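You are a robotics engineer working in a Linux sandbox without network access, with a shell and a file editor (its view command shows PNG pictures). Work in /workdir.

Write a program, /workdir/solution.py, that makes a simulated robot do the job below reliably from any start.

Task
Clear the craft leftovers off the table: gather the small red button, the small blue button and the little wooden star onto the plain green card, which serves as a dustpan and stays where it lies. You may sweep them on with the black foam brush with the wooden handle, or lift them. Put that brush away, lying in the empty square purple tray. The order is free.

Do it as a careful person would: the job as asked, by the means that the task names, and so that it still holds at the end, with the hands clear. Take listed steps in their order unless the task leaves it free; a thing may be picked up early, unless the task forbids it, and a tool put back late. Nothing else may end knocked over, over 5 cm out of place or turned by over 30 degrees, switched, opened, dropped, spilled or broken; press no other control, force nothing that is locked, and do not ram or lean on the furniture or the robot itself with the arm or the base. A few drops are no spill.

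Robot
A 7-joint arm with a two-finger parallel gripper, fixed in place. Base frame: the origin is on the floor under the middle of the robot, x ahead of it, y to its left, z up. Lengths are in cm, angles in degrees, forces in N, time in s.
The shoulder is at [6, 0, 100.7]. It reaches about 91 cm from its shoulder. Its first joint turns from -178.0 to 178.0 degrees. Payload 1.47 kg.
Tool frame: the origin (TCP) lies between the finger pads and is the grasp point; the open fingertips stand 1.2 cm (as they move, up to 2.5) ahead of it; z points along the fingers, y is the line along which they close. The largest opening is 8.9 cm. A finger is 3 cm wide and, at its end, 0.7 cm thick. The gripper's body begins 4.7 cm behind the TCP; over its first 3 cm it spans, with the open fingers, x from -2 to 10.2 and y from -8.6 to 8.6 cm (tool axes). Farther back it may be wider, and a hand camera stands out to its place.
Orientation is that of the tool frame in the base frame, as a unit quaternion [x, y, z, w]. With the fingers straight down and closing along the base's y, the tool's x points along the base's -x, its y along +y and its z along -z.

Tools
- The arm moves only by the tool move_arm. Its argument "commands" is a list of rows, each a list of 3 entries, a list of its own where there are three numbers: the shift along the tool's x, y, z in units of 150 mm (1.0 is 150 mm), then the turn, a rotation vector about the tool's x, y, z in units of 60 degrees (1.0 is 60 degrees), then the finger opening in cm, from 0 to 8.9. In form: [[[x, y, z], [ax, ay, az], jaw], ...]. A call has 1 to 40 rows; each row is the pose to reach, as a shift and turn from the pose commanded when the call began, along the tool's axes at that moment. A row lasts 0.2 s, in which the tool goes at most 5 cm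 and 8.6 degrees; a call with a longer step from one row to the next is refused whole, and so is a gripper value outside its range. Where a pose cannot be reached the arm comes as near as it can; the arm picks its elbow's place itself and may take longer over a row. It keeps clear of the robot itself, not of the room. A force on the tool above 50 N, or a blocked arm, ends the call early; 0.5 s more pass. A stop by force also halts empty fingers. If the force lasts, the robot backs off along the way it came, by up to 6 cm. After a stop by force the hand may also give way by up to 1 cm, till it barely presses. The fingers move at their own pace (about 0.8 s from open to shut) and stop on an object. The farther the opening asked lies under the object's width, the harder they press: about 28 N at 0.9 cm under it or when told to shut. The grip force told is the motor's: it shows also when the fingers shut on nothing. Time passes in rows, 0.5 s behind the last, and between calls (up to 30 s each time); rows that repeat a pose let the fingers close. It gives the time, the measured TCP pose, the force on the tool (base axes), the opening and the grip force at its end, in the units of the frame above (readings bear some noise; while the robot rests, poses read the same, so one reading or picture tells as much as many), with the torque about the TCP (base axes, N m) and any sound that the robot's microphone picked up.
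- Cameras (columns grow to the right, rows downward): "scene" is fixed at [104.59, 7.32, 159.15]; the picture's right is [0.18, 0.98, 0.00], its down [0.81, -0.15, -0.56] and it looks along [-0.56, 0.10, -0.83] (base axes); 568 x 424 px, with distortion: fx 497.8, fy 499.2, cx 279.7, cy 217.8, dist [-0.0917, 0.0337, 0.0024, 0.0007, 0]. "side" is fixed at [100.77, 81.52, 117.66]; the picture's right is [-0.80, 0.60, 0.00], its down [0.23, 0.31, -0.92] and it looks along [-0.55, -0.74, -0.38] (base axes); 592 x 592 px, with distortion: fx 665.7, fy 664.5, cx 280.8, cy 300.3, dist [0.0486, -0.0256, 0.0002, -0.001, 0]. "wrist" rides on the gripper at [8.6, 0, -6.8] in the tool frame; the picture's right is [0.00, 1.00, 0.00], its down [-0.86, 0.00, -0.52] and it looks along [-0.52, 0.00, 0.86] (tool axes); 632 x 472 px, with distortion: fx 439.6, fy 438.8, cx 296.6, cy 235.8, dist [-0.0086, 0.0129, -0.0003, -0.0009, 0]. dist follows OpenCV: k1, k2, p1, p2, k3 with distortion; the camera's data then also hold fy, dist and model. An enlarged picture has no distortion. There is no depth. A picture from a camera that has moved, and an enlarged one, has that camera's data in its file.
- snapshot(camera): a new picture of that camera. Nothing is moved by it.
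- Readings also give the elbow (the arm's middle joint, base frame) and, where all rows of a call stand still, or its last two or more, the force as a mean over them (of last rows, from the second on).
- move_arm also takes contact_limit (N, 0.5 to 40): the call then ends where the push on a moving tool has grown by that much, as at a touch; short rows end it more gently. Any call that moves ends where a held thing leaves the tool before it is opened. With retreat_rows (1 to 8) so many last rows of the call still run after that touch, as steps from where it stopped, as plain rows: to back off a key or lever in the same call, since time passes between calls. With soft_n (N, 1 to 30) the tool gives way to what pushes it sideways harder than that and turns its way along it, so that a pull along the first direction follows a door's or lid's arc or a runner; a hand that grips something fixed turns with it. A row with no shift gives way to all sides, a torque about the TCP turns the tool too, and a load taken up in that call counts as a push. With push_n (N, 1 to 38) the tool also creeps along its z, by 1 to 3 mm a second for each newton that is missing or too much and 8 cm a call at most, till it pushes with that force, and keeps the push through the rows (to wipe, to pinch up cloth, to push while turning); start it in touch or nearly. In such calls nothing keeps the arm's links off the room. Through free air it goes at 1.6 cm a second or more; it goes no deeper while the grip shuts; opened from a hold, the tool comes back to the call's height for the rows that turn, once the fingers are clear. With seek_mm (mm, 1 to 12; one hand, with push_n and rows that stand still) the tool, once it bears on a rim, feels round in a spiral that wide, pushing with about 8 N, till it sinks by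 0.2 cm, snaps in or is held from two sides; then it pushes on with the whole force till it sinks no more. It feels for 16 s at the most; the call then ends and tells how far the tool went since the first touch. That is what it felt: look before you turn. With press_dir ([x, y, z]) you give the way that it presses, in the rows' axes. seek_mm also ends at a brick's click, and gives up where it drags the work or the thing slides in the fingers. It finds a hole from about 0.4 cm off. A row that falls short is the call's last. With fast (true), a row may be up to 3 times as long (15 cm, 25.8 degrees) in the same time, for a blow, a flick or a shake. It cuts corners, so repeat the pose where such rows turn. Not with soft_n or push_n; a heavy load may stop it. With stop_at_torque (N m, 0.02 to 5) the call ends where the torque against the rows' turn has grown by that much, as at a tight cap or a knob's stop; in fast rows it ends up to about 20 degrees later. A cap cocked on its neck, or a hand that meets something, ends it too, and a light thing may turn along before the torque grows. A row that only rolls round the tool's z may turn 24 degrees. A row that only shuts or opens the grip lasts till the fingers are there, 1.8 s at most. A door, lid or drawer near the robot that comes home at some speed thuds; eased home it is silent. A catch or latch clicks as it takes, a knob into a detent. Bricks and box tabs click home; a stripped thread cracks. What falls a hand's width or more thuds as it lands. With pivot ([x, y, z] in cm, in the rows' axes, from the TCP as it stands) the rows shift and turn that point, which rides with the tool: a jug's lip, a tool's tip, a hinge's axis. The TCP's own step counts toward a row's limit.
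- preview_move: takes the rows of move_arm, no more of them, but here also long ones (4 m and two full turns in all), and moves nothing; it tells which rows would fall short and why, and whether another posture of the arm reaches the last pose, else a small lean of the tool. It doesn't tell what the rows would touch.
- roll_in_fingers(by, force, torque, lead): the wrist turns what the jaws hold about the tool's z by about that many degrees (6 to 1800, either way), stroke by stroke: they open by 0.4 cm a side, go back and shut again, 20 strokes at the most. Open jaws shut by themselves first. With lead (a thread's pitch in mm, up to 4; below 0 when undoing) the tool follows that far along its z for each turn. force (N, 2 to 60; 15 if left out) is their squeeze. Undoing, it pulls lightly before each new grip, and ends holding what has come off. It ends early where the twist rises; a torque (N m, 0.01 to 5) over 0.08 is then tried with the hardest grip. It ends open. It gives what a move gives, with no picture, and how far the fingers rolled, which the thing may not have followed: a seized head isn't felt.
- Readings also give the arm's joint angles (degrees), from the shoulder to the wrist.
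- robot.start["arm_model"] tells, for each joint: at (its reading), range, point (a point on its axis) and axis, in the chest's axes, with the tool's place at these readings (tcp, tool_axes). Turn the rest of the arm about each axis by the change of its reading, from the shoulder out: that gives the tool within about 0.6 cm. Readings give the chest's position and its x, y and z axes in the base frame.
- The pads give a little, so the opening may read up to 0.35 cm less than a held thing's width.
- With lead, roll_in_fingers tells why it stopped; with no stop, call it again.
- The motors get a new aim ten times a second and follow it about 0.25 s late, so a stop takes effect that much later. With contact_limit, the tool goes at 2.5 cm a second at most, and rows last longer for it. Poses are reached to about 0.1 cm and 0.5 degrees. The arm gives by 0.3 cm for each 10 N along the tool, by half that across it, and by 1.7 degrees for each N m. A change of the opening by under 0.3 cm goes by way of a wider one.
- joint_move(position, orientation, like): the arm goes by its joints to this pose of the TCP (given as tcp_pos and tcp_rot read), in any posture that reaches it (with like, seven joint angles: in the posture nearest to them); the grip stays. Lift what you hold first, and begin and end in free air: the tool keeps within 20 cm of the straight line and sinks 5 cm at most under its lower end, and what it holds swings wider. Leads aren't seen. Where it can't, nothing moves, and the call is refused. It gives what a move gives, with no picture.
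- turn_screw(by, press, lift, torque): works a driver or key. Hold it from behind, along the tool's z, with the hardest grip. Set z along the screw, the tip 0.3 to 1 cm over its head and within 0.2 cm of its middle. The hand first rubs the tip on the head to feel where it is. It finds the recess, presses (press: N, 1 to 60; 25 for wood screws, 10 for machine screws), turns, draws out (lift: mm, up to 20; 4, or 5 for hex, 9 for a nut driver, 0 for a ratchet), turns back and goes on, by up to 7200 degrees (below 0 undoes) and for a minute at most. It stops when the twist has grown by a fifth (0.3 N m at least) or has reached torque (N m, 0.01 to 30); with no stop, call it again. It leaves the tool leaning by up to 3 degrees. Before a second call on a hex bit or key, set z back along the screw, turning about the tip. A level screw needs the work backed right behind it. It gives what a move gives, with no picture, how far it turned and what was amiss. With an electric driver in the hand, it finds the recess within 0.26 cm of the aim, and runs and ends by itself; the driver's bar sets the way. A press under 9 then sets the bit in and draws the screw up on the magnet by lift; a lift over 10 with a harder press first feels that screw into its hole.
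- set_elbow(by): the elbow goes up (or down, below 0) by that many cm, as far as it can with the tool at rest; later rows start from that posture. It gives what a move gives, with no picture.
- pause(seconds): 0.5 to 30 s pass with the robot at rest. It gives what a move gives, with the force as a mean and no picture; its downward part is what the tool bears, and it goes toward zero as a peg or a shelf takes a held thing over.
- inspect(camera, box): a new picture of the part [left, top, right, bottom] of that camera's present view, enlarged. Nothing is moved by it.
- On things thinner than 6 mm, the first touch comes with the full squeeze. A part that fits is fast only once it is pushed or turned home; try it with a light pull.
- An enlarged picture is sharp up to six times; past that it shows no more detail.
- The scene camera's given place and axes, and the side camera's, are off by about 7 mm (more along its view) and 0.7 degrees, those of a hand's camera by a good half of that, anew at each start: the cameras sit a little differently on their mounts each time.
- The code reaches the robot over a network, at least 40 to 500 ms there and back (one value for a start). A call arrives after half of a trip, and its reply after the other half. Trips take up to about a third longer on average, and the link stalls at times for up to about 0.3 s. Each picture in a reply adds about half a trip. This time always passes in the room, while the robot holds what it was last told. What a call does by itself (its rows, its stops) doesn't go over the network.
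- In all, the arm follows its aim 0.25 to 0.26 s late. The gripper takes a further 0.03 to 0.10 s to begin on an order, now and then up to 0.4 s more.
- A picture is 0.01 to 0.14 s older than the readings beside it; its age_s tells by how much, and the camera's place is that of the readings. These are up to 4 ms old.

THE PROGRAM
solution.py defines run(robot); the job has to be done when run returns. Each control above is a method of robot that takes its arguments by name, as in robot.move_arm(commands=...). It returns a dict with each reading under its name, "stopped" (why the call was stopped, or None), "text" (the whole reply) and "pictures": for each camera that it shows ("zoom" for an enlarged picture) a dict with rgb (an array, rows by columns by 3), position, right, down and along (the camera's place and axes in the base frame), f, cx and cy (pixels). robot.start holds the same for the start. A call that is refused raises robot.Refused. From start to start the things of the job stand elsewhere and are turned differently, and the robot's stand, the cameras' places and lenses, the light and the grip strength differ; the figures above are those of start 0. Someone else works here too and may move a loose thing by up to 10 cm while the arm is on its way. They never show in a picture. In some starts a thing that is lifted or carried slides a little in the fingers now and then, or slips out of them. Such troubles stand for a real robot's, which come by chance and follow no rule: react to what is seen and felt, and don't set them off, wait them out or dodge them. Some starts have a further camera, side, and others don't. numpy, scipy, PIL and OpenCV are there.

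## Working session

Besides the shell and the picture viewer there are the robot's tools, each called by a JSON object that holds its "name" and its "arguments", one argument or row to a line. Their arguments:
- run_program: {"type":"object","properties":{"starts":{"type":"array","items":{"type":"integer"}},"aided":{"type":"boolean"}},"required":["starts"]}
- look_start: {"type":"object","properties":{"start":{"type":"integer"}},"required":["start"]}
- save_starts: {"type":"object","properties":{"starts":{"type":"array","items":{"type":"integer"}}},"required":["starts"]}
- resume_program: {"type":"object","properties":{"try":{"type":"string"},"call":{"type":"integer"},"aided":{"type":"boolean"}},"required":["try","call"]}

Start 0 reads:
clock: 0.0
tcp_pos: [45.91, 5.84, 102.3]
tcp_rot: [0.001, 1.0, 0.0, 0.0]
contact_force: [0.2, 0.5, -0.4]
torque: [-0.05, 0.0, -0.01]
finger_gap: 8.89
gripper_force: 0.0
joint angles: [91.4, -44.0, -61.9, 120.0, -37.9, 85.7, -138.6]
elbow: [10.96, -18.76, 123.61]
chest position: [-0.0, 0.01, 100.73]
chest axes: [[1.0, -0.0002, 0.0], [0.0002, 1.0, 0.0], [0.0, 0.0, 1.0]]
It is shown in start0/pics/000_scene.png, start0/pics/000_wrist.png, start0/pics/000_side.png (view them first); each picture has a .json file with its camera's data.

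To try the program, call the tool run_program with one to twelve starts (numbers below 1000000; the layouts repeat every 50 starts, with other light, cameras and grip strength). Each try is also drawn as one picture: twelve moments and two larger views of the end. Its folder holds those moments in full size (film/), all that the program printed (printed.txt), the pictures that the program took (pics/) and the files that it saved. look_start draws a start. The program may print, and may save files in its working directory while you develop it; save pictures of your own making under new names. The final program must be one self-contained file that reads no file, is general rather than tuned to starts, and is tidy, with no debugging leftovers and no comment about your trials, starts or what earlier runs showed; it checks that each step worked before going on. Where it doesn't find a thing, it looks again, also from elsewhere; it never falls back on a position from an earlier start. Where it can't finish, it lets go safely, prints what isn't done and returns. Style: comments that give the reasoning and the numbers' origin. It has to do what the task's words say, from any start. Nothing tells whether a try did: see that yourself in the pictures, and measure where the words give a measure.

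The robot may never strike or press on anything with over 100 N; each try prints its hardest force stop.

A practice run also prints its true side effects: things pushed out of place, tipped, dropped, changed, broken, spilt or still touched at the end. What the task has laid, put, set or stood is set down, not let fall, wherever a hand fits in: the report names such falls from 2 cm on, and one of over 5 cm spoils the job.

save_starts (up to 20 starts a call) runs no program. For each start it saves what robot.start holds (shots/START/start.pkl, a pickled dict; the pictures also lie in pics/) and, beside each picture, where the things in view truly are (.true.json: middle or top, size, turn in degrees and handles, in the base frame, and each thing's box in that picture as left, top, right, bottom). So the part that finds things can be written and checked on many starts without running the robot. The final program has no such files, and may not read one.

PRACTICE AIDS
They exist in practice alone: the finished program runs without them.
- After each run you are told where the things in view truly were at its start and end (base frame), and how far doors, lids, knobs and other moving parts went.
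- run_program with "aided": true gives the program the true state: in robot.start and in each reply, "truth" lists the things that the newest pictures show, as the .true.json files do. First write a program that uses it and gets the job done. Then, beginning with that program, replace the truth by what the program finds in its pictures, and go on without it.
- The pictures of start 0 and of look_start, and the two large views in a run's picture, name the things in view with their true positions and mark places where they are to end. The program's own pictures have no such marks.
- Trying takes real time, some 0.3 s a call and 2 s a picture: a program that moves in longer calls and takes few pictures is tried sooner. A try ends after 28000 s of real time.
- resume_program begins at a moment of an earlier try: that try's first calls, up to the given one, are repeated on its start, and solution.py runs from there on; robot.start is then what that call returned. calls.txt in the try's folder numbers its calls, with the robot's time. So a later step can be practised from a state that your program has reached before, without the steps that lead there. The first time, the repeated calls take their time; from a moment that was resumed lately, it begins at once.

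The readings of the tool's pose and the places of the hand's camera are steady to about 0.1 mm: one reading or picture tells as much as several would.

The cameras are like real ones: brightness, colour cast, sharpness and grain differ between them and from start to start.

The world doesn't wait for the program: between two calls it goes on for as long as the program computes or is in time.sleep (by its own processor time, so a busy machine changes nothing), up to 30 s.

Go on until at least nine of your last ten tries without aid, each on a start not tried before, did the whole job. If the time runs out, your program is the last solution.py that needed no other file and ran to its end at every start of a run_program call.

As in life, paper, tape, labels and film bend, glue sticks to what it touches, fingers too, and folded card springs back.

```bash
cd /workdir; ls -laR . | head -50; cat start0/pics/*.json; nproc; free -g; python3 -c "import cv2, scipy, numpy; print(cv2.__version__, scipy.__version__, numpy.__version__)"; python3 --version; pip list 2>/dev/null
```

```text
.:
total 16
drwxr-xr-x  4 agent agent 4096 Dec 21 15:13 .
drwxr-xr-x 22 root  root  4096 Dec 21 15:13 ..
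drwxr-xr-x  2 agent agent 4096 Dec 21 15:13 pics
drwxr-xr-x  3 agent agent 4096 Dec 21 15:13 start0

./pics:
total 8
drwxr-xr-x 2 agent agent 4096 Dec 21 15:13 .
drwxr-xr-x 4 agent agent 4096 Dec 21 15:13 ..

./start0:
total 12
drwxr-xr-x 3 agent agent 4096 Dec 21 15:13 .
drwxr-xr-x 4 agent agent 4096 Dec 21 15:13 ..
drwxr-xr-x 2 agent agent 4096 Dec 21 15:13 pics

./start0/pics:
total 1068
drwxr-xr-x 2 agent agent   4096 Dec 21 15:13 .
drwxr-xr-x 3 agent agent   4096 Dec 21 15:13 ..
-rw-r--r-- 1 agent agent    273 Jan  1  1970 000_scene.json
-rw-r--r-- 1 agent agent 296926 Jan  1  1970 000_scene.png
-rw-r--r-- 1 agent agent    275 Jan  1  1970 000_side.json
-rw-r--r-- 1 agent agent 434793 Jan  1  1970 000_side.png
-rw-r--r-- 1 agent agent    272 Jan  1  1970 000_wrist.json
-rw-r--r-- 1 agent agent 332831 Jan  1  1970 000_wrist.png
{"position": [104.59, 7.32, 159.15], "right": [0.1776, 0.9841, 0.0], "down": [0.8121, -0.1465, -0.5648], "along": [-0.5558, 0.1003, -0.8252], "f": 497.8, "cx": 279.7, "cy": 217.8, "fy": 499.2, "dist": [-0.0917, 0.0337, 0.0024, 0.0007, 0], "model": "radial", "age_s": 0.034}{"position": [100.77, 81.52, 117.66], "right": [-0.8029, 0.5962, 0.0], "down": [0.2284, 0.3075, -0.9237], "along": [-0.5507, -0.7416, -0.3831], "f": 665.7, "cx": 280.8, "cy": 300.3, "fy": 664.5, "dist": [0.0486, -0.0256, 0.0002, -0.001, 0], "model": "radial", "age_s": 0.026}{"position": [37.27, 5.89, 109.15], "right": [0.0012, 1.0, -0.0009], "down": [0.855, -0.0006, 0.5187], "along": [0.5187, -0.0014, -0.855], "f": 439.6, "cx": 296.6, "cy": 235.8, "fy": 438.8, "dist": [-0.0086, 0.0129, -0.0003, -0.0009, 0], "model": "radial", "age_s": 0.033}2
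               total        used        free      shared  buff/cache   available
Mem:               3           0           3           0           0           3
Swap:              0           0           0
4.12.0 1.16.1 2.3.5
Python 3.13.15
```

View /workdir/start0/pics/000_scene.png

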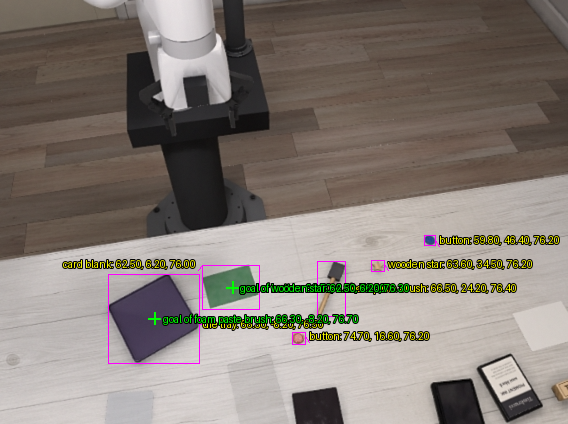

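View /workdir/start0/pics/000_wrist.png

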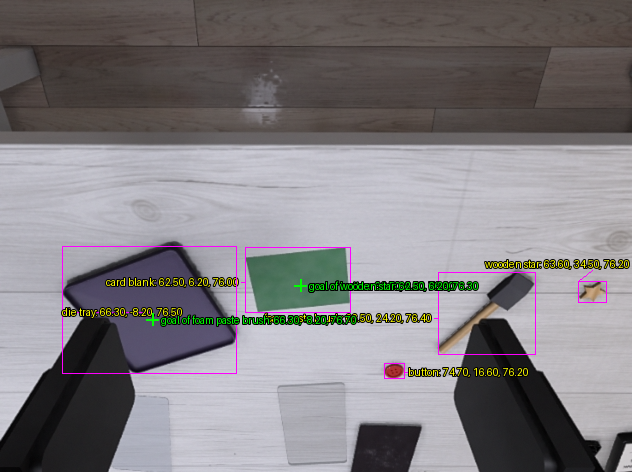

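View /workdir/start0/pics/000_side.png

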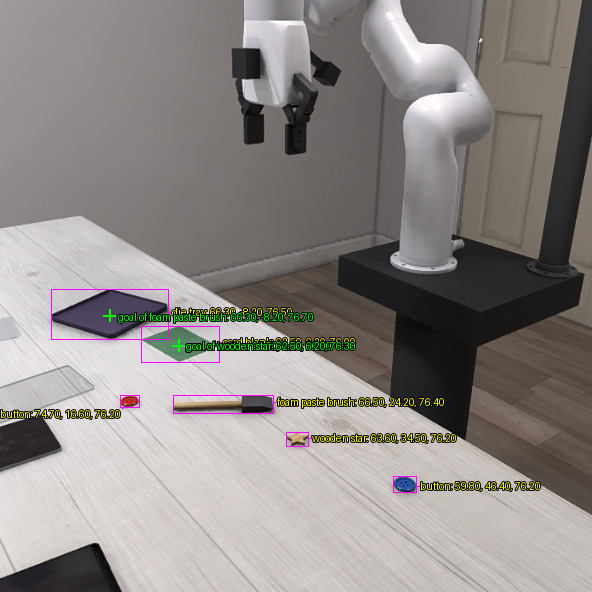

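{"name": "save_starts", "arguments": {
  "starts": [0,1,2,3,4,5,6,7,8,9,10,11,12,13,14,15,16,17,18,19]
}}

```text
shots/0: start.pkl, pics/000_scene.true.json, pics/000_wrist.true.json, pics/000_side.true.json
shots/1: start.pkl, pics/000_scene.true.json, pics/000_wrist.true.json, pics/000_side.true.json
shots/2: start.pkl, pics/000_scene.true.json, pics/000_wrist.true.json, pics/000_side.true.json
shots/3: start.pkl, pics/000_scene.true.json, pics/000_wrist.true.json, pics/000_side.true.json
shots/4: start.pkl, pics/000_scene.true.json, pics/000_wrist.true.json, pics/000_side.true.json
shots/5: start.pkl, pics/000_scene.true.json, pics/000_wrist.true.json, pics/000_side.true.json
shots/6: start.pkl, pics/000_scene.true.json, pics/000_wrist.true.json, pics/000_side.true.json
shots/7: start.pkl, pics/000_scene.true.json, pics/000_wrist.true.json, pics/000_side.true.json
shots/8: start.pkl, pics/000_scene.true.json, pics/000_wrist.true.json, pics/000_side.true.json
shots/9: start.pkl, pics/000_scene.true.json, pics/000_wrist.true.json, pics/000_side.true.json
shots/10: start.pkl, pics/000_scene.true.json, pics/000_wrist.true.json, pics/000_side.true.json
shots/11: start.pkl, pics/000_scene.true.json, pics/000_wrist.true.json, pics/000_side.true.json
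shots/12: start.pkl, pics/000_scene.true.json, pics/000_wrist.true.json, pics/000_side.true.json
shots/13: start.pkl, pics/000_scene.true.json, pics/000_wrist.true.json, pics/000_side.true.json
shots/14: start.pkl, pics/000_scene.true.json, pics/000_wrist.true.json, pics/000_side.true.json
shots/15: start.pkl, pics/000_scene.true.json, pics/000_wrist.true.json, pics/000_side.true.json
shots/16: start.pkl, pics/000_scene.true.json, pics/000_wrist.true.json, pics/000_side.true.json
shots/17: start.pkl, pics/000_scene.true.json, pics/000_wrist.true.json, pics/000_side.true.json
shots/18: start.pkl, pics/000_scene.true.json, pics/000_wrist.true.json, pics/000_side.true.json
shots/19: start.pkl, pics/000_scene.true.json, pics/000_wrist.true.json, pics/000_side.true.json
```

```bash
cd /workdir; ls shots/0 shots/0/pics; cat shots/0/pics/000_scene.true.json; echo; python3 -c "
import pickle
d=pickle.load(open('shots/0/start.pkl','rb'))
for k,v in d.items():
    if k=='pictures':
        for c,p in v.items(): print(c,{a:(b if a!='rgb' else b.shape) for a,b in p.items()})
    else: print(k,repr(v))
"
```

```text
shots/0:
pics
start.pkl

shots/0/pics:
000_scene.json
000_scene.png
000_scene.true.json
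000_side.json
000_side.png
000_side.true.json
000_wrist.json
000_wrist.png
000_wrist.true.json
{"time_s": 0.0, "things": [{"name": "button", "centre": [59.8, 46.4, 76.2], "size": [2.2, 2.1, 0.4], "yaw": -106.0, "tilt": 0, "foot_top_z": [76.0, 76.4], "box": [424, 235, 435, 245]}, {"name": "card blank", "centre": [62.5, 6.2, 76.0], "size": [6.6, 9.2, 0.0], "yaw": 7.0, "tilt": 0, "foot_top_z": [76.0, 76.0], "box": [202, 265, 259, 309]}, {"name": "button", "centre": [74.7, 16.6, 76.2], "size": [2.2, 2.1, 0.4], "yaw": 21.0, "tilt": 0, "foot_top_z": [76.0, 76.4], "box": [292, 332, 305, 344]}, {"name": "wooden star", "centre": [63.6, 34.5, 76.2], "size": [2.4, 2.3, 0.4], "yaw": 2.0, "tilt": 0, "foot_top_z": [76.0, 76.4], "box": [371, 260, 384, 271]}, {"name": "foam paste brush", "centre": [66.5, 24.2, 76.4], "size": [11.4, 2.4, 0.9], "yaw": -33.0, "tilt": 0, "foot_top_z": [76.0, 76.9], "box": [317, 261, 345, 316]}, {"name": "die tray", "centre": [66.3, -8.2, 76.5], "size": [12.5, 12.5, 1.0], "yaw": -67.0, "tilt": 0, "foot_top_z": [76.0, 77.0], "box": [108, 274, 199, 363]}]}
stopped None
text 'clock: 0.0\ntcp_pos: [45.91, 5.84, 102.3]\ntcp_rot: [0.001, 1.0, 0.0, 0.0]\ncontact_force: [0.2, 0.5, -0.4]\ntorque: [-0.05, 0.0, -0.01]\nfinger_gap: 8.89\ngripper_force: 0.0\njoint angles: [91.4, -44.0, -61.9, 120.0, -37.9, 85.7, -138.6]\nelbow: [10.96, -18.76, 123.61]\nchest position: [-0.0, 0.01, 100.73]\nchest axes: [[1.0, -0.0002, 0.0], [0.0002, 1.0, 0.0], [0.0, 0.0, 1.0]]'
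clock 0.0
tcp_pos [45.91, 5.84, 102.3]
tcp_rot [0.001, 1.0, 0.0, 0.0]
contact_force [0.2, 0.5, -0.4]
torque [-0.05, 0.0, -0.01]
finger_gap 8.89
gripper_force 0.0
joint angles [91.4, -44.0, -61.9, 120.0, -37.9, 85.7, -138.6]
elbow [10.96, -18.76, 123.61]
chest position [-0.0, 0.01, 100.73]
chest axes [[1.0, -0.0002, 0.0], [0.0002, 1.0, 0.0], [0.0, 0.0, 1.0]]
scene {'position': array([104.59,   7.32, 159.15]), 'right': array([0.1776, 0.9841, 0.    ]), 'down': array([ 0.8121, -0.1465, -0.5648]), 'along': array([-0.5558,  0.1003, -0.8252]), 'f': 497.8, 'cx': 279.7, 'cy': 217.8, 'fy': 499.2, 'dist': array([-0.0917,  0.0337,  0.0024,  0.0007,  0.    ]), 'model': 'radial', 'age_s': 0.034, 'rgb': (424, 568, 3)}
wrist {'position': array([ 37.27,   5.89, 109.15]), 'right': array([ 1.2e-03,  1.0e+00, -9.0e-04]), 'down': array([ 8.550e-01, -6.000e-04,  5.187e-01]), 'along': array([ 0.5187, -0.0014, -0.855 ]), 'f': 439.6, 'cx': 296.6, 'cy': 235.8, 'fy': 438.8, 'dist': array([-0.0086,  0.0129, -0.0003, -0.0009,  0.    ]), 'model': 'radial', 'age_s': 0.033, 'rgb': (472, 632, 3)}
side {'position': array([100.77,  81.52, 117.66]), 'right': array([-0.8029,  0.5962,  0.    ]), 'down': array([ 0.2284,  0.3075, -0.9237]), 'along': array([-0.5507, -0.7416, -0.3831]), 'f': 665.7, 'cx': 280.8, 'cy': 300.3, 'fy': 664.5, 'dist': array([ 0.0486, -0.0256,  0.0002, -0.001 ,  0.    ]), 'model': 'radial', 'age_s': 0.026, 'rgb': (592, 592, 3)}
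arm_model {'at': [91.38, -44.02, -61.89, 119.97, -37.93, 85.65, -138.56], 'range': [[-175.0, 175.0], [-116.0, 118.0], [-175.0, 175.0], [-3.0, 181.0], [-175.0, 175.0], [-95.0, 178.0], [-175.0, 175.0]], 'point': [[6.0, 0.0, 0.0], [6.0, 0.0, 0.0], [6.49, -20.35, 21.07], [11.08, -18.46, 22.79], [40.21, 0.83, 26.29], [40.21, 0.83, 26.29], [45.91, 5.86, 16.59]], 'axis': [[0.0, 0.0, 1.0], [-0.9997, -0.0241, 0.0], [0.0167, -0.6946, 0.7192], [-0.4863, 0.6228, 0.6129], [0.7484, 0.6589, -0.0757], [-0.6608, 0.7506, 0.0], [0.0001, 0.0001, -1.0]], 'slides': [False, False, False, False, False, False, False], 'tcp': [45.91, 5.86, 1.61], 'tool_axes': [[-1.0, 0.0014, -0.0001], [0.0014, 1.0, 0.0001], [0.0001, 0.0001, -1.0]]}
```

```bash
cd /workdir; mkdir -p dev; cat > dev/sheet.py <<'E'
import pickle,sys,cv2,numpy as np,json,glob
def sheet(starts,cam,out,cols=3,sc=1.0):
    ims=[]
    for s in starts:
        d=pickle.load(open(f'shots/{s}/start.pkl','rb'))
        if cam not in d['pictures']: im=np.zeros((424,568,3),np.uint8)
        else: im=d['pictures'][cam]['rgb'][:,:,::-1].copy()
        c=np.zeros((480,640,3),np.uint8)
        f=min(480/im.shape[0],640/im.shape[1]); im=cv2.resize(im,None,fx=f,fy=f)
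        c[:im.shape[0],:im.shape[1]]=im[:480,:640]
        cv2.putText(c,str(s),(5,25),0,0.9,(0,255,255),2); ims.append(c)
    while len(ims)%cols: ims.append(np.zeros_like(ims[0]))
    cv2.imwrite(out,cv2.resize(np.vstack([np.hstack(ims[i:i+cols]) for i in range(0,len(ims),cols)]),None,fx=sc,fy=sc,interpolation=cv2.INTER_AREA))
if __name__=='__main__':
    sheet(range(0,9),'scene','dev/s1.png');sheet(range(9,18),'scene','dev/s2.png')
    sheet(range(0,9),'wrist','dev/w1.png');sheet(range(9,18),'wrist','dev/w2.png')
    for s in range(20):
        d=pickle.load(open(f'shots/{s}/start.pkl','rb'))
        T={}
        for f in glob.glob(f'shots/{s}/pics/*.true.json'):
            for t in json.load(open(f))['things']: T[(t['name'],tuple(t['centre']))]=t
        print(s,list(d['pictures']),d['tcp_pos'],d['tcp_rot'],d['chest position'],d['pictures']['scene']['position'])
        for t in sorted(T.values(),key=lambda t:t['name']): print('    ',t['name'],t['centre'],t['size'],t['yaw'],t['foot_top_z'])
E
python3 dev/sheet.py
```

```text
0 ['scene', 'wrist', 'side'] [45.91, 5.84, 102.3] [0.001, 1.0, 0.0, 0.0] [-0.0, 0.01, 100.73] [104.59   7.32 159.15]
     button [59.8, 46.4, 76.2] [2.2, 2.1, 0.4] -106.0 [76.0, 76.4]
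     button [74.7, 16.6, 76.2] [2.2, 2.1, 0.4] 21.0 [76.0, 76.4]
     card blank [62.5, 6.2, 76.0] [6.6, 9.2, 0.0] 7.0 [76.0, 76.0]
     die tray [66.3, -8.2, 76.5] [12.5, 12.5, 1.0] -67.0 [76.0, 77.0]
     foam paste brush [66.5, 24.2, 76.4] [11.4, 2.4, 0.9] -33.0 [76.0, 76.9]
     wooden star [63.6, 34.5, 76.2] [2.4, 2.3, 0.4] 2.0 [76.0, 76.4]
1 ['scene', 'wrist', 'side'] [34.59, 38.66, 101.11] [0.0, 1.0, 0.0, 0.0] [-0.0, -0.02, 100.69] [ 96.56 -37.91 152.04]
     button [68.9, 40.5, 76.2] [2.2, 2.1, 0.4] -98.0 [76.0, 76.4]
     button [67.3, -9.7, 76.2] [2.2, 2.1, 0.4] -100.0 [76.0, 76.4]
     card blank [54.0, 18.7, 76.0] [6.6, 9.2, 0.0] 59.0 [76.0, 76.0]
     die tray [49.4, -7.5, 76.5] [12.5, 12.5, 1.0] -2.0 [76.0, 77.0]
     foam paste brush [55.5, -27.6, 76.4] [11.4, 2.4, 0.9] 136.0 [76.0, 76.9]
     wooden star [68.5, 6.3, 76.2] [2.4, 2.3, 0.4] -30.0 [76.0, 76.4]
2 ['scene', 'wrist', 'side'] [45.68, -19.17, 98.54] [0.0, 1.0, 0.0, 0.0] [0.01, -0.01, 100.69] [115.3   -6.29 144.07]
     button [64.1, 24.6, 76.2] [2.2, 2.1, 0.4] 168.0 [76.0, 76.4]
     button [68.3, 14.6, 76.2] [2.2, 2.1, 0.4] 15.0 [76.0, 76.4]
     card blank [46.6, 29.4, 76.0] [6.6, 9.2, 0.0] -178.0 [76.0, 76.0]
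     die tray [51.4, -35.5, 76.5] [12.5, 12.5, 1.0] 165.0 [76.0, 77.0]
     foam paste brush [59.8, -6.0, 76.4] [11.4, 2.4, 0.9] -13.0 [76.0, 76.9]
     frosted plastic shim [81.5, -18.5, 76.0] [7.6, 15.2, 0.1] -97.0 [76.0, 76.1]
     wooden star [46.2, 8.4, 76.2] [2.4, 2.3, 0.4] -37.0 [76.0, 76.4]
3 ['scene', 'wrist', 'side'] [42.83, -17.52, 102.42] [0.0, 1.0, 0.0, 0.0] [0.02, 0.02, 100.71] [103.72  49.32 145.83]
     button [61.5, 44.4, 76.2] [2.2, 2.1, 0.4] -115.0 [76.0, 76.4]
     button [42.6, 7.2, 76.2] [2.2, 2.1, 0.4] 3.0 [76.0, 76.4]
     card blank [44.9, 17.6, 76.0] [6.6, 9.2, 0.0] -38.0 [76.0, 76.0]
     cutting plate [74.5, -1.9, 76.1] [7.6, 15.2, 0.3] -85.0 [76.0, 76.3]
     die tray [58.1, -32.8, 76.5] [12.5, 12.5, 1.0] -56.0 [76.0, 77.0]
     foam paste brush [49.4, -13.3, 76.4] [11.4, 2.4, 0.9] -57.0 [76.0, 76.9]
     frosted plastic shim [76.5, -23.5, 76.0] [7.6, 15.2, 0.1] -97.0 [76.0, 76.1]
     wooden star [61.1, 22.5, 76.2] [2.4, 2.3, 0.4] -67.0 [76.0, 76.4]
4 ['scene', 'wrist', 'side'] [41.46, -20.56, 102.8] [0.0, 1.0, 0.0, 0.0] [-0.0, 0.01, 100.7] [104.35 -30.1  164.87]
     button [54.8, 30.3, 76.2] [2.2, 2.1, 0.4] -71.0 [76.0, 76.4]
     button [53.4, 12.4, 76.2] [2.2, 2.1, 0.4] -143.0 [76.0, 76.4]
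     card blank [60.6, 15.7, 76.0] [6.6, 9.2, 0.0] -30.0 [76.0, 76.0]
     die tray [57.0, -39.1, 76.5] [12.5, 12.5, 1.0] 149.0 [76.0, 77.0]
     foam paste brush [57.7, 3.4, 76.4] [11.4, 2.4, 0.9] 9.0 [76.0, 76.9]
     wooden star [58.6, 47.5, 76.2] [2.4, 2.3, 0.4] 64.0 [76.0, 76.4]
5 ['scene', 'wrist', 'side'] [45.53, 8.33, 98.47] [0.001, 1.0, 0.0, 0.0] [-0.01, 0.02, 100.69] [ 66.76  40.44 152.69]
     button [68.8, -2.5, 76.2] [2.2, 2.1, 0.4] 169.0 [76.0, 76.4]
     button [75.3, 5.0, 76.2] [2.2, 2.1, 0.4] 9.0 [76.0, 76.4]
     card blank [59.2, 10.7, 76.0] [6.6, 9.2, 0.0] -161.0 [76.0, 76.0]
     die tray [70.1, -14.3, 76.5] [12.5, 12.5, 1.0] -179.0 [76.0, 77.0]
     foam paste brush [57.9, -2.9, 76.4] [11.4, 2.4, 0.9] 101.0 [76.0, 76.9]
     wooden star [71.6, 7.0, 76.2] [2.4, 2.3, 0.4] 35.0 [76.0, 76.4]
6 ['scene', 'wrist', 'side'] [40.27, 15.19, 98.3] [0.0, 1.0, 0.0, 0.0] [-0.01, -0.0, 100.71] [ 38.16 -68.99 134.41]
     button [63.3, 30.3, 76.2] [2.2, 2.1, 0.4] 64.0 [76.0, 76.4]
     button [50.7, 17.2, 76.2] [2.2, 2.1, 0.4] -69.0 [76.0, 76.4]
     card blank [63.5, 13.2, 76.0] [6.6, 9.2, 0.0] -75.0 [76.0, 76.0]
     cutting plate [74.5, -1.9, 76.1] [7.6, 15.2, 0.3] -85.0 [76.0, 76.3]
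     die tray [57.2, -20.4, 76.5] [12.5, 12.5, 1.0] -102.0 [76.0, 77.0]
     foam paste brush [44.8, 5.9, 76.4] [11.4, 2.4, 0.9] 26.0 [76.0, 76.9]
     wooden star [59.0, 7.0, 76.2] [2.4, 2.3, 0.4] 73.0 [76.0, 76.4]
7 ['scene', 'wrist', 'side'] [37.56, 32.11, 102.02] [0.0, 1.0, 0.0, 0.0] [-0.01, -0.02, 100.68] [103.   -39.69 142.6 ]
     button [67.5, 16.2, 76.2] [2.2, 2.1, 0.4] -53.0 [76.0, 76.4]
     button [58.5, -0.1, 76.2] [2.2, 2.1, 0.4] -163.0 [76.0, 76.4]
     card blank [54.0, 8.2, 76.0] [6.6, 9.2, 0.0] 89.0 [76.0, 76.0]
     die tray [56.9, -25.2, 76.5] [12.5, 12.5, 1.0] 140.0 [76.0, 77.0]
     foam paste brush [58.7, -9.5, 76.4] [11.4, 2.4, 0.9] -58.0 [76.0, 76.9]
     wooden star [68.1, 21.6, 76.2] [2.4, 2.3, 0.4] 105.0 [76.0, 76.4]
8 ['scene', 'wrist', 'side'] [32.87, 26.27, 96.77] [0.0, 1.0, 0.0, 0.0] [0.0, -0.01, 100.71] [111.08 -11.08 147.04]
     button [52.8, 26.8, 76.2] [2.2, 2.1, 0.4] 168.0 [76.0, 76.4]
     button [68.0, -1.5, 76.2] [2.2, 2.1, 0.4] 60.0 [76.0, 76.4]
     card blank [50.3, 6.0, 76.0] [6.6, 9.2, 0.0] -144.0 [76.0, 76.0]
     die tray [61.5, -16.4, 76.5] [12.5, 12.5, 1.0] -94.0 [76.0, 77.0]
     foam paste brush [63.1, 16.5, 76.4] [11.4, 2.4, 0.9] 173.0 [76.0, 76.9]
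     wooden star [47.6, 47.6, 76.2] [2.4, 2.3, 0.4] 26.0 [76.0, 76.4]
9 ['scene', 'wrist', 'side'] [43.42, -28.4, 99.61] [0.0, 1.0, 0.0, 0.0] [-0.0, 0.01, 100.71] [ 90.08  18.94 151.63]
     button [60.3, 13.9, 76.2] [2.2, 2.1, 0.4] 44.0 [76.0, 76.4]
     button [63.7, 17.3, 76.2] [2.2, 2.1, 0.4] 133.0 [76.0, 76.4]
     card blank [55.3, 25.8, 76.0] [6.6, 9.2, 0.0] -88.0 [76.0, 76.0]
     card blank [72.5, -44.5, 76.0] [6.6, 9.2, 0.0] -86.0 [76.0, 76.0]
     card blank [72.0, -53.0, 76.0] [6.6, 9.2, 0.0] -93.0 [76.0, 76.0]
     die tray [57.1, -13.2, 76.5] [12.5, 12.5, 1.0] 115.0 [76.0, 77.0]
     foam paste brush [54.7, 4.4, 76.4] [11.4, 2.4, 0.9] -164.0 [76.0, 76.9]
     frosted plastic shim [76.5, -18.5, 76.0] [7.6, 15.2, 0.1] -97.0 [76.0, 76.1]
     wooden star [42.7, 12.7, 76.2] [2.4, 2.3, 0.4] -139.0 [76.0, 76.4]
10 ['scene', 'wrist', 'side'] [47.29, -12.73, 94.61] [0.0, 1.0, 0.0, 0.0] [-0.01, -0.0, 100.69] [ 98.52   2.98 158.65]
     button [44.8, 26.4, 76.2] [2.2, 2.1, 0.4] -78.0 [76.0, 76.4]
     button [59.7, 10.9, 76.2] [2.2, 2.1, 0.4] 76.0 [76.0, 76.4]
     card blank [63.1, -12.8, 76.0] [6.6, 9.2, 0.0] 43.0 [76.0, 76.0]
     cutting plate [74.5, -1.9, 76.1] [7.6, 15.2, 0.3] -85.0 [76.0, 76.3]
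     cutting plate [81.7, 7.0, 76.1] [7.6, 15.2, 0.3] -93.0 [76.0, 76.3]
     die tray [56.4, -32.9, 76.5] [12.5, 12.5, 1.0] -124.0 [76.0, 77.0]
     foam paste brush [51.5, -6.5, 76.4] [11.4, 2.4, 0.9] 117.0 [76.0, 76.9]
     frosted plastic shim [76.5, -23.5, 76.0] [7.6, 15.2, 0.1] -97.0 [76.0, 76.1]
     magnetic sheet [81.7, 7.0, 76.3] [7.5, 15.1, 0.1] -93.0 [76.3, 76.4]
     wooden star [57.5, 19.3, 76.2] [2.4, 2.3, 0.4] 103.0 [76.0, 76.4]
11 ['scene', 'wrist', 'side'] [32.57, 18.42, 94.82] [0.0, 1.0, 0.0, 0.0] [-0.01, 0.01, 100.69] [103.67  27.8  164.07]
     button [64.9, 11.3, 76.2] [2.2, 2.1, 0.4] 62.0 [76.0, 76.4]
     button [65.3, 8.0, 76.2] [2.2, 2.1, 0.4] -103.0 [76.0, 76.4]
     card blank [57.4, 17.7, 76.0] [6.6, 9.2, 0.0] -52.0 [76.0, 76.0]
     die tray [61.9, -30.5, 76.5] [12.5, 12.5, 1.0] 63.0 [76.0, 77.0]
     foam paste brush [74.1, -14.2, 76.4] [11.4, 2.4, 0.9] 80.0 [76.0, 76.9]
     wooden star [70.5, 43.8, 76.2] [2.4, 2.3, 0.4] 95.0 [76.0, 76.4]
12 ['scene', 'wrist', 'side'] [46.29, 0.94, 100.79] [0.0, 1.0, 0.0, 0.0] [-0.02, 0.01, 100.7] [ 93.41  35.65 163.39]
     button [61.2, 10.4, 76.2] [2.2, 2.1, 0.4] 1.0 [76.0, 76.4]
     button [72.7, 16.0, 76.2] [2.2, 2.1, 0.4] 135.0 [76.0, 76.4]
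     card blank [68.9, 6.4, 76.0] [6.6, 9.2, 0.0] 62.0 [76.0, 76.0]
     die tray [69.6, -32.2, 76.5] [12.5, 12.5, 1.0] -2.0 [76.0, 77.0]
     foam paste brush [53.5, -15.7, 76.4] [11.4, 2.4, 0.9] 42.0 [76.0, 76.9]
     wooden star [69.9, 35.2, 76.2] [2.4, 2.3, 0.4] -85.0 [76.0, 76.4]
13 ['scene', 'wrist', 'side'] [44.85, -11.5, 104.49] [0.0, 1.0, 0.0, 0.0] [-0.01, 0.0, 100.7] [ 70.35  60.21 148.27]
     button [53.5, 2.2, 76.2] [2.2, 2.1, 0.4] 79.0 [76.0, 76.4]
     button [57.0, 5.5, 76.2] [2.2, 2.1, 0.4] 122.0 [76.0, 76.4]
     card blank [65.2, 22.5, 76.0] [6.6, 9.2, 0.0] 67.0 [76.0, 76.0]
     cutting plate [74.5, 3.1, 76.1] [7.6, 15.2, 0.3] -85.0 [76.0, 76.3]
     die tray [47.2, -29.6, 76.5] [12.5, 12.5, 1.0] 101.0 [76.0, 77.0]
     foam paste brush [55.0, -7.9, 76.4] [11.4, 2.4, 0.9] -114.0 [76.0, 76.9]
     frosted plastic shim [76.5, -18.5, 76.0] [7.6, 15.2, 0.1] -97.0 [76.0, 76.1]
     wooden star [61.1, 35.7, 76.2] [2.4, 2.3, 0.4] -166.0 [76.0, 76.4]
14 ['scene', 'wrist', 'side'] [44.4, -13.07, 101.45] [0.0, 1.0, 0.0, 0.0] [-0.01, 0.0, 100.69] [ 88.3   37.73 151.77]
     button [58.4, 35.1, 76.2] [2.2, 2.1, 0.4] 36.0 [76.0, 76.4]
     button [62.1, 23.6, 76.2] [2.2, 2.1, 0.4] 51.0 [76.0, 76.4]
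     card blank [48.1, 6.0, 76.0] [6.6, 9.2, 0.0] -22.0 [76.0, 76.0]
     die tray [50.6, -11.4, 76.5] [12.5, 12.5, 1.0] -42.0 [76.0, 77.0]
     foam paste brush [52.9, 17.9, 76.4] [11.4, 2.4, 0.9] 160.0 [76.0, 76.9]
     wooden star [67.1, 32.0, 76.2] [2.4, 2.3, 0.4] -106.0 [76.0, 76.4]
15 ['scene', 'wrist', 'side'] [26.4, 26.49, 97.68] [0.0, 1.0, 0.0, 0.001] [-0.01, -0.01, 100.71] [101.43   1.18 161.68]
     button [63.0, 33.4, 76.2] [2.2, 2.1, 0.4] 170.0 [76.0, 76.4]
     button [63.5, 23.6, 76.2] [2.2, 2.1, 0.4] -69.0 [76.0, 76.4]
     card blank [53.1, -3.7, 76.0] [6.6, 9.2, 0.0] 157.0 [76.0, 76.0]
     die tray [54.3, -34.2, 76.5] [12.5, 12.5, 1.0] -133.0 [76.0, 77.0]
     foam paste brush [65.8, 4.8, 76.4] [11.4, 2.4, 0.9] 160.0 [76.0, 76.9]
     wooden star [55.3, 29.2, 76.2] [2.4, 2.3, 0.4] -7.0 [76.0, 76.4]
16 ['scene', 'wrist', 'side'] [41.12, -32.34, 96.28] [0.0, 1.0, 0.0, 0.0] [-0.0, -0.01, 100.69] [ 78.05  35.31 159.91]
     button [68.3, 13.1, 76.2] [2.2, 2.1, 0.4] 158.0 [76.0, 76.4]
     button [66.3, 25.9, 76.2] [2.2, 2.1, 0.4] -151.0 [76.0, 76.4]
     card blank [58.0, 4.5, 76.0] [6.6, 9.2, 0.0] 64.0 [76.0, 76.0]
     die tray [63.6, -26.5, 76.5] [12.5, 12.5, 1.0] 7.0 [76.0, 77.0]
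     foam paste brush [57.0, -11.9, 76.4] [11.4, 2.4, 0.9] -4.0 [76.0, 76.9]
     wooden star [50.2, 13.7, 76.2] [2.4, 2.3, 0.4] 167.0 [76.0, 76.4]
17 ['scene', 'wrist', 'side'] [40.67, -33.49, 102.07] [0.0, 1.0, 0.0, 0.0] [-0.0, 0.01, 100.72] [ 78.86  56.01 145.07]
     button [62.8, 26.7, 76.2] [2.2, 2.1, 0.4] -30.0 [76.0, 76.4]
     button [54.6, 11.4, 76.2] [2.2, 2.1, 0.4] 53.0 [76.0, 76.4]
     card blank [67.9, 20.7, 76.0] [6.6, 9.2, 0.0] 102.0 [76.0, 76.0]
     die tray [63.0, -40.3, 76.5] [12.5, 12.5, 1.0] 69.0 [76.0, 77.0]
     foam paste brush [68.1, 6.7, 76.4] [11.4, 2.4, 0.9] 46.0 [76.0, 76.9]
     wooden star [55.1, 20.9, 76.2] [2.4, 2.3, 0.4] 15.0 [76.0, 76.4]
18 ['scene', 'wrist', 'side'] [53.28, 3.92, 95.22] [0.001, 1.0, 0.0, 0.001] [0.0, 0.02, 100.68] [102.23  30.61 155.71]
     bare clear stamp [89.6, 18.1, 76.1] [3.8, 1.5, 0.2] -104.0 [76.0, 76.2]
     button [51.2, 21.5, 76.2] [2.2, 2.1, 0.4] -40.0 [76.0, 76.4]
     button [69.0, 21.2, 76.2] [2.2, 2.1, 0.4] -80.0 [76.0, 76.4]
     card blank [50.5, 5.6, 76.0] [6.6, 9.2, 0.0] 103.0 [76.0, 76.0]
     card strip [91.2, 11.6, 76.5] [6.6, 2.4, 0.0] -93.0 [76.5, 76.5]
     cutting plate [79.5, 3.1, 76.1] [7.6, 15.2, 0.3] -85.0 [76.0, 76.3]
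     cutting plate [86.7, 12.0, 76.1] [7.6, 15.2, 0.3] -93.0 [76.0, 76.3]
     die tray [64.8, -24.0, 76.5] [12.5, 12.5, 1.0] -17.0 [76.0, 77.0]
     foam paste brush [49.3, -18.7, 76.4] [11.4, 2.4, 0.9] -69.0 [76.0, 76.9]
     frosted plastic shim [81.5, -18.5, 76.0] [7.6, 15.2, 0.1] -97.0 [76.0, 76.1]
     magnetic sheet [86.7, 12.0, 76.3] [7.5, 15.1, 0.1] -93.0 [76.3, 76.4]
     wooden star [50.3, 35.1, 76.2] [2.4, 2.3, 0.4] 145.0 [76.0, 76.4]
19 ['scene', 'wrist', 'side'] [39.44, 4.36, 105.59] [0.0, 1.0, 0.0, 0.0] [-0.02, 0.01, 100.69] [113.27 -27.96 137.55]
     button [47.0, 22.8, 76.2] [2.2, 2.1, 0.4] -129.0 [76.0, 76.4]
     button [59.0, -3.9, 76.2] [2.2, 2.1, 0.4] -131.0 [76.0, 76.4]
     card blank [53.8, 35.5, 76.0] [6.6, 9.2, 0.0] -153.0 [76.0, 76.0]
     die tray [58.7, -22.7, 76.5] [12.5, 12.5, 1.0] 122.0 [76.0, 77.0]
     foam paste brush [44.8, 7.2, 76.4] [11.4, 2.4, 0.9] 92.0 [76.0, 76.9]
     wooden star [61.5, 34.0, 76.2] [2.4, 2.3, 0.4] 132.0 [76.0, 76.4]
```

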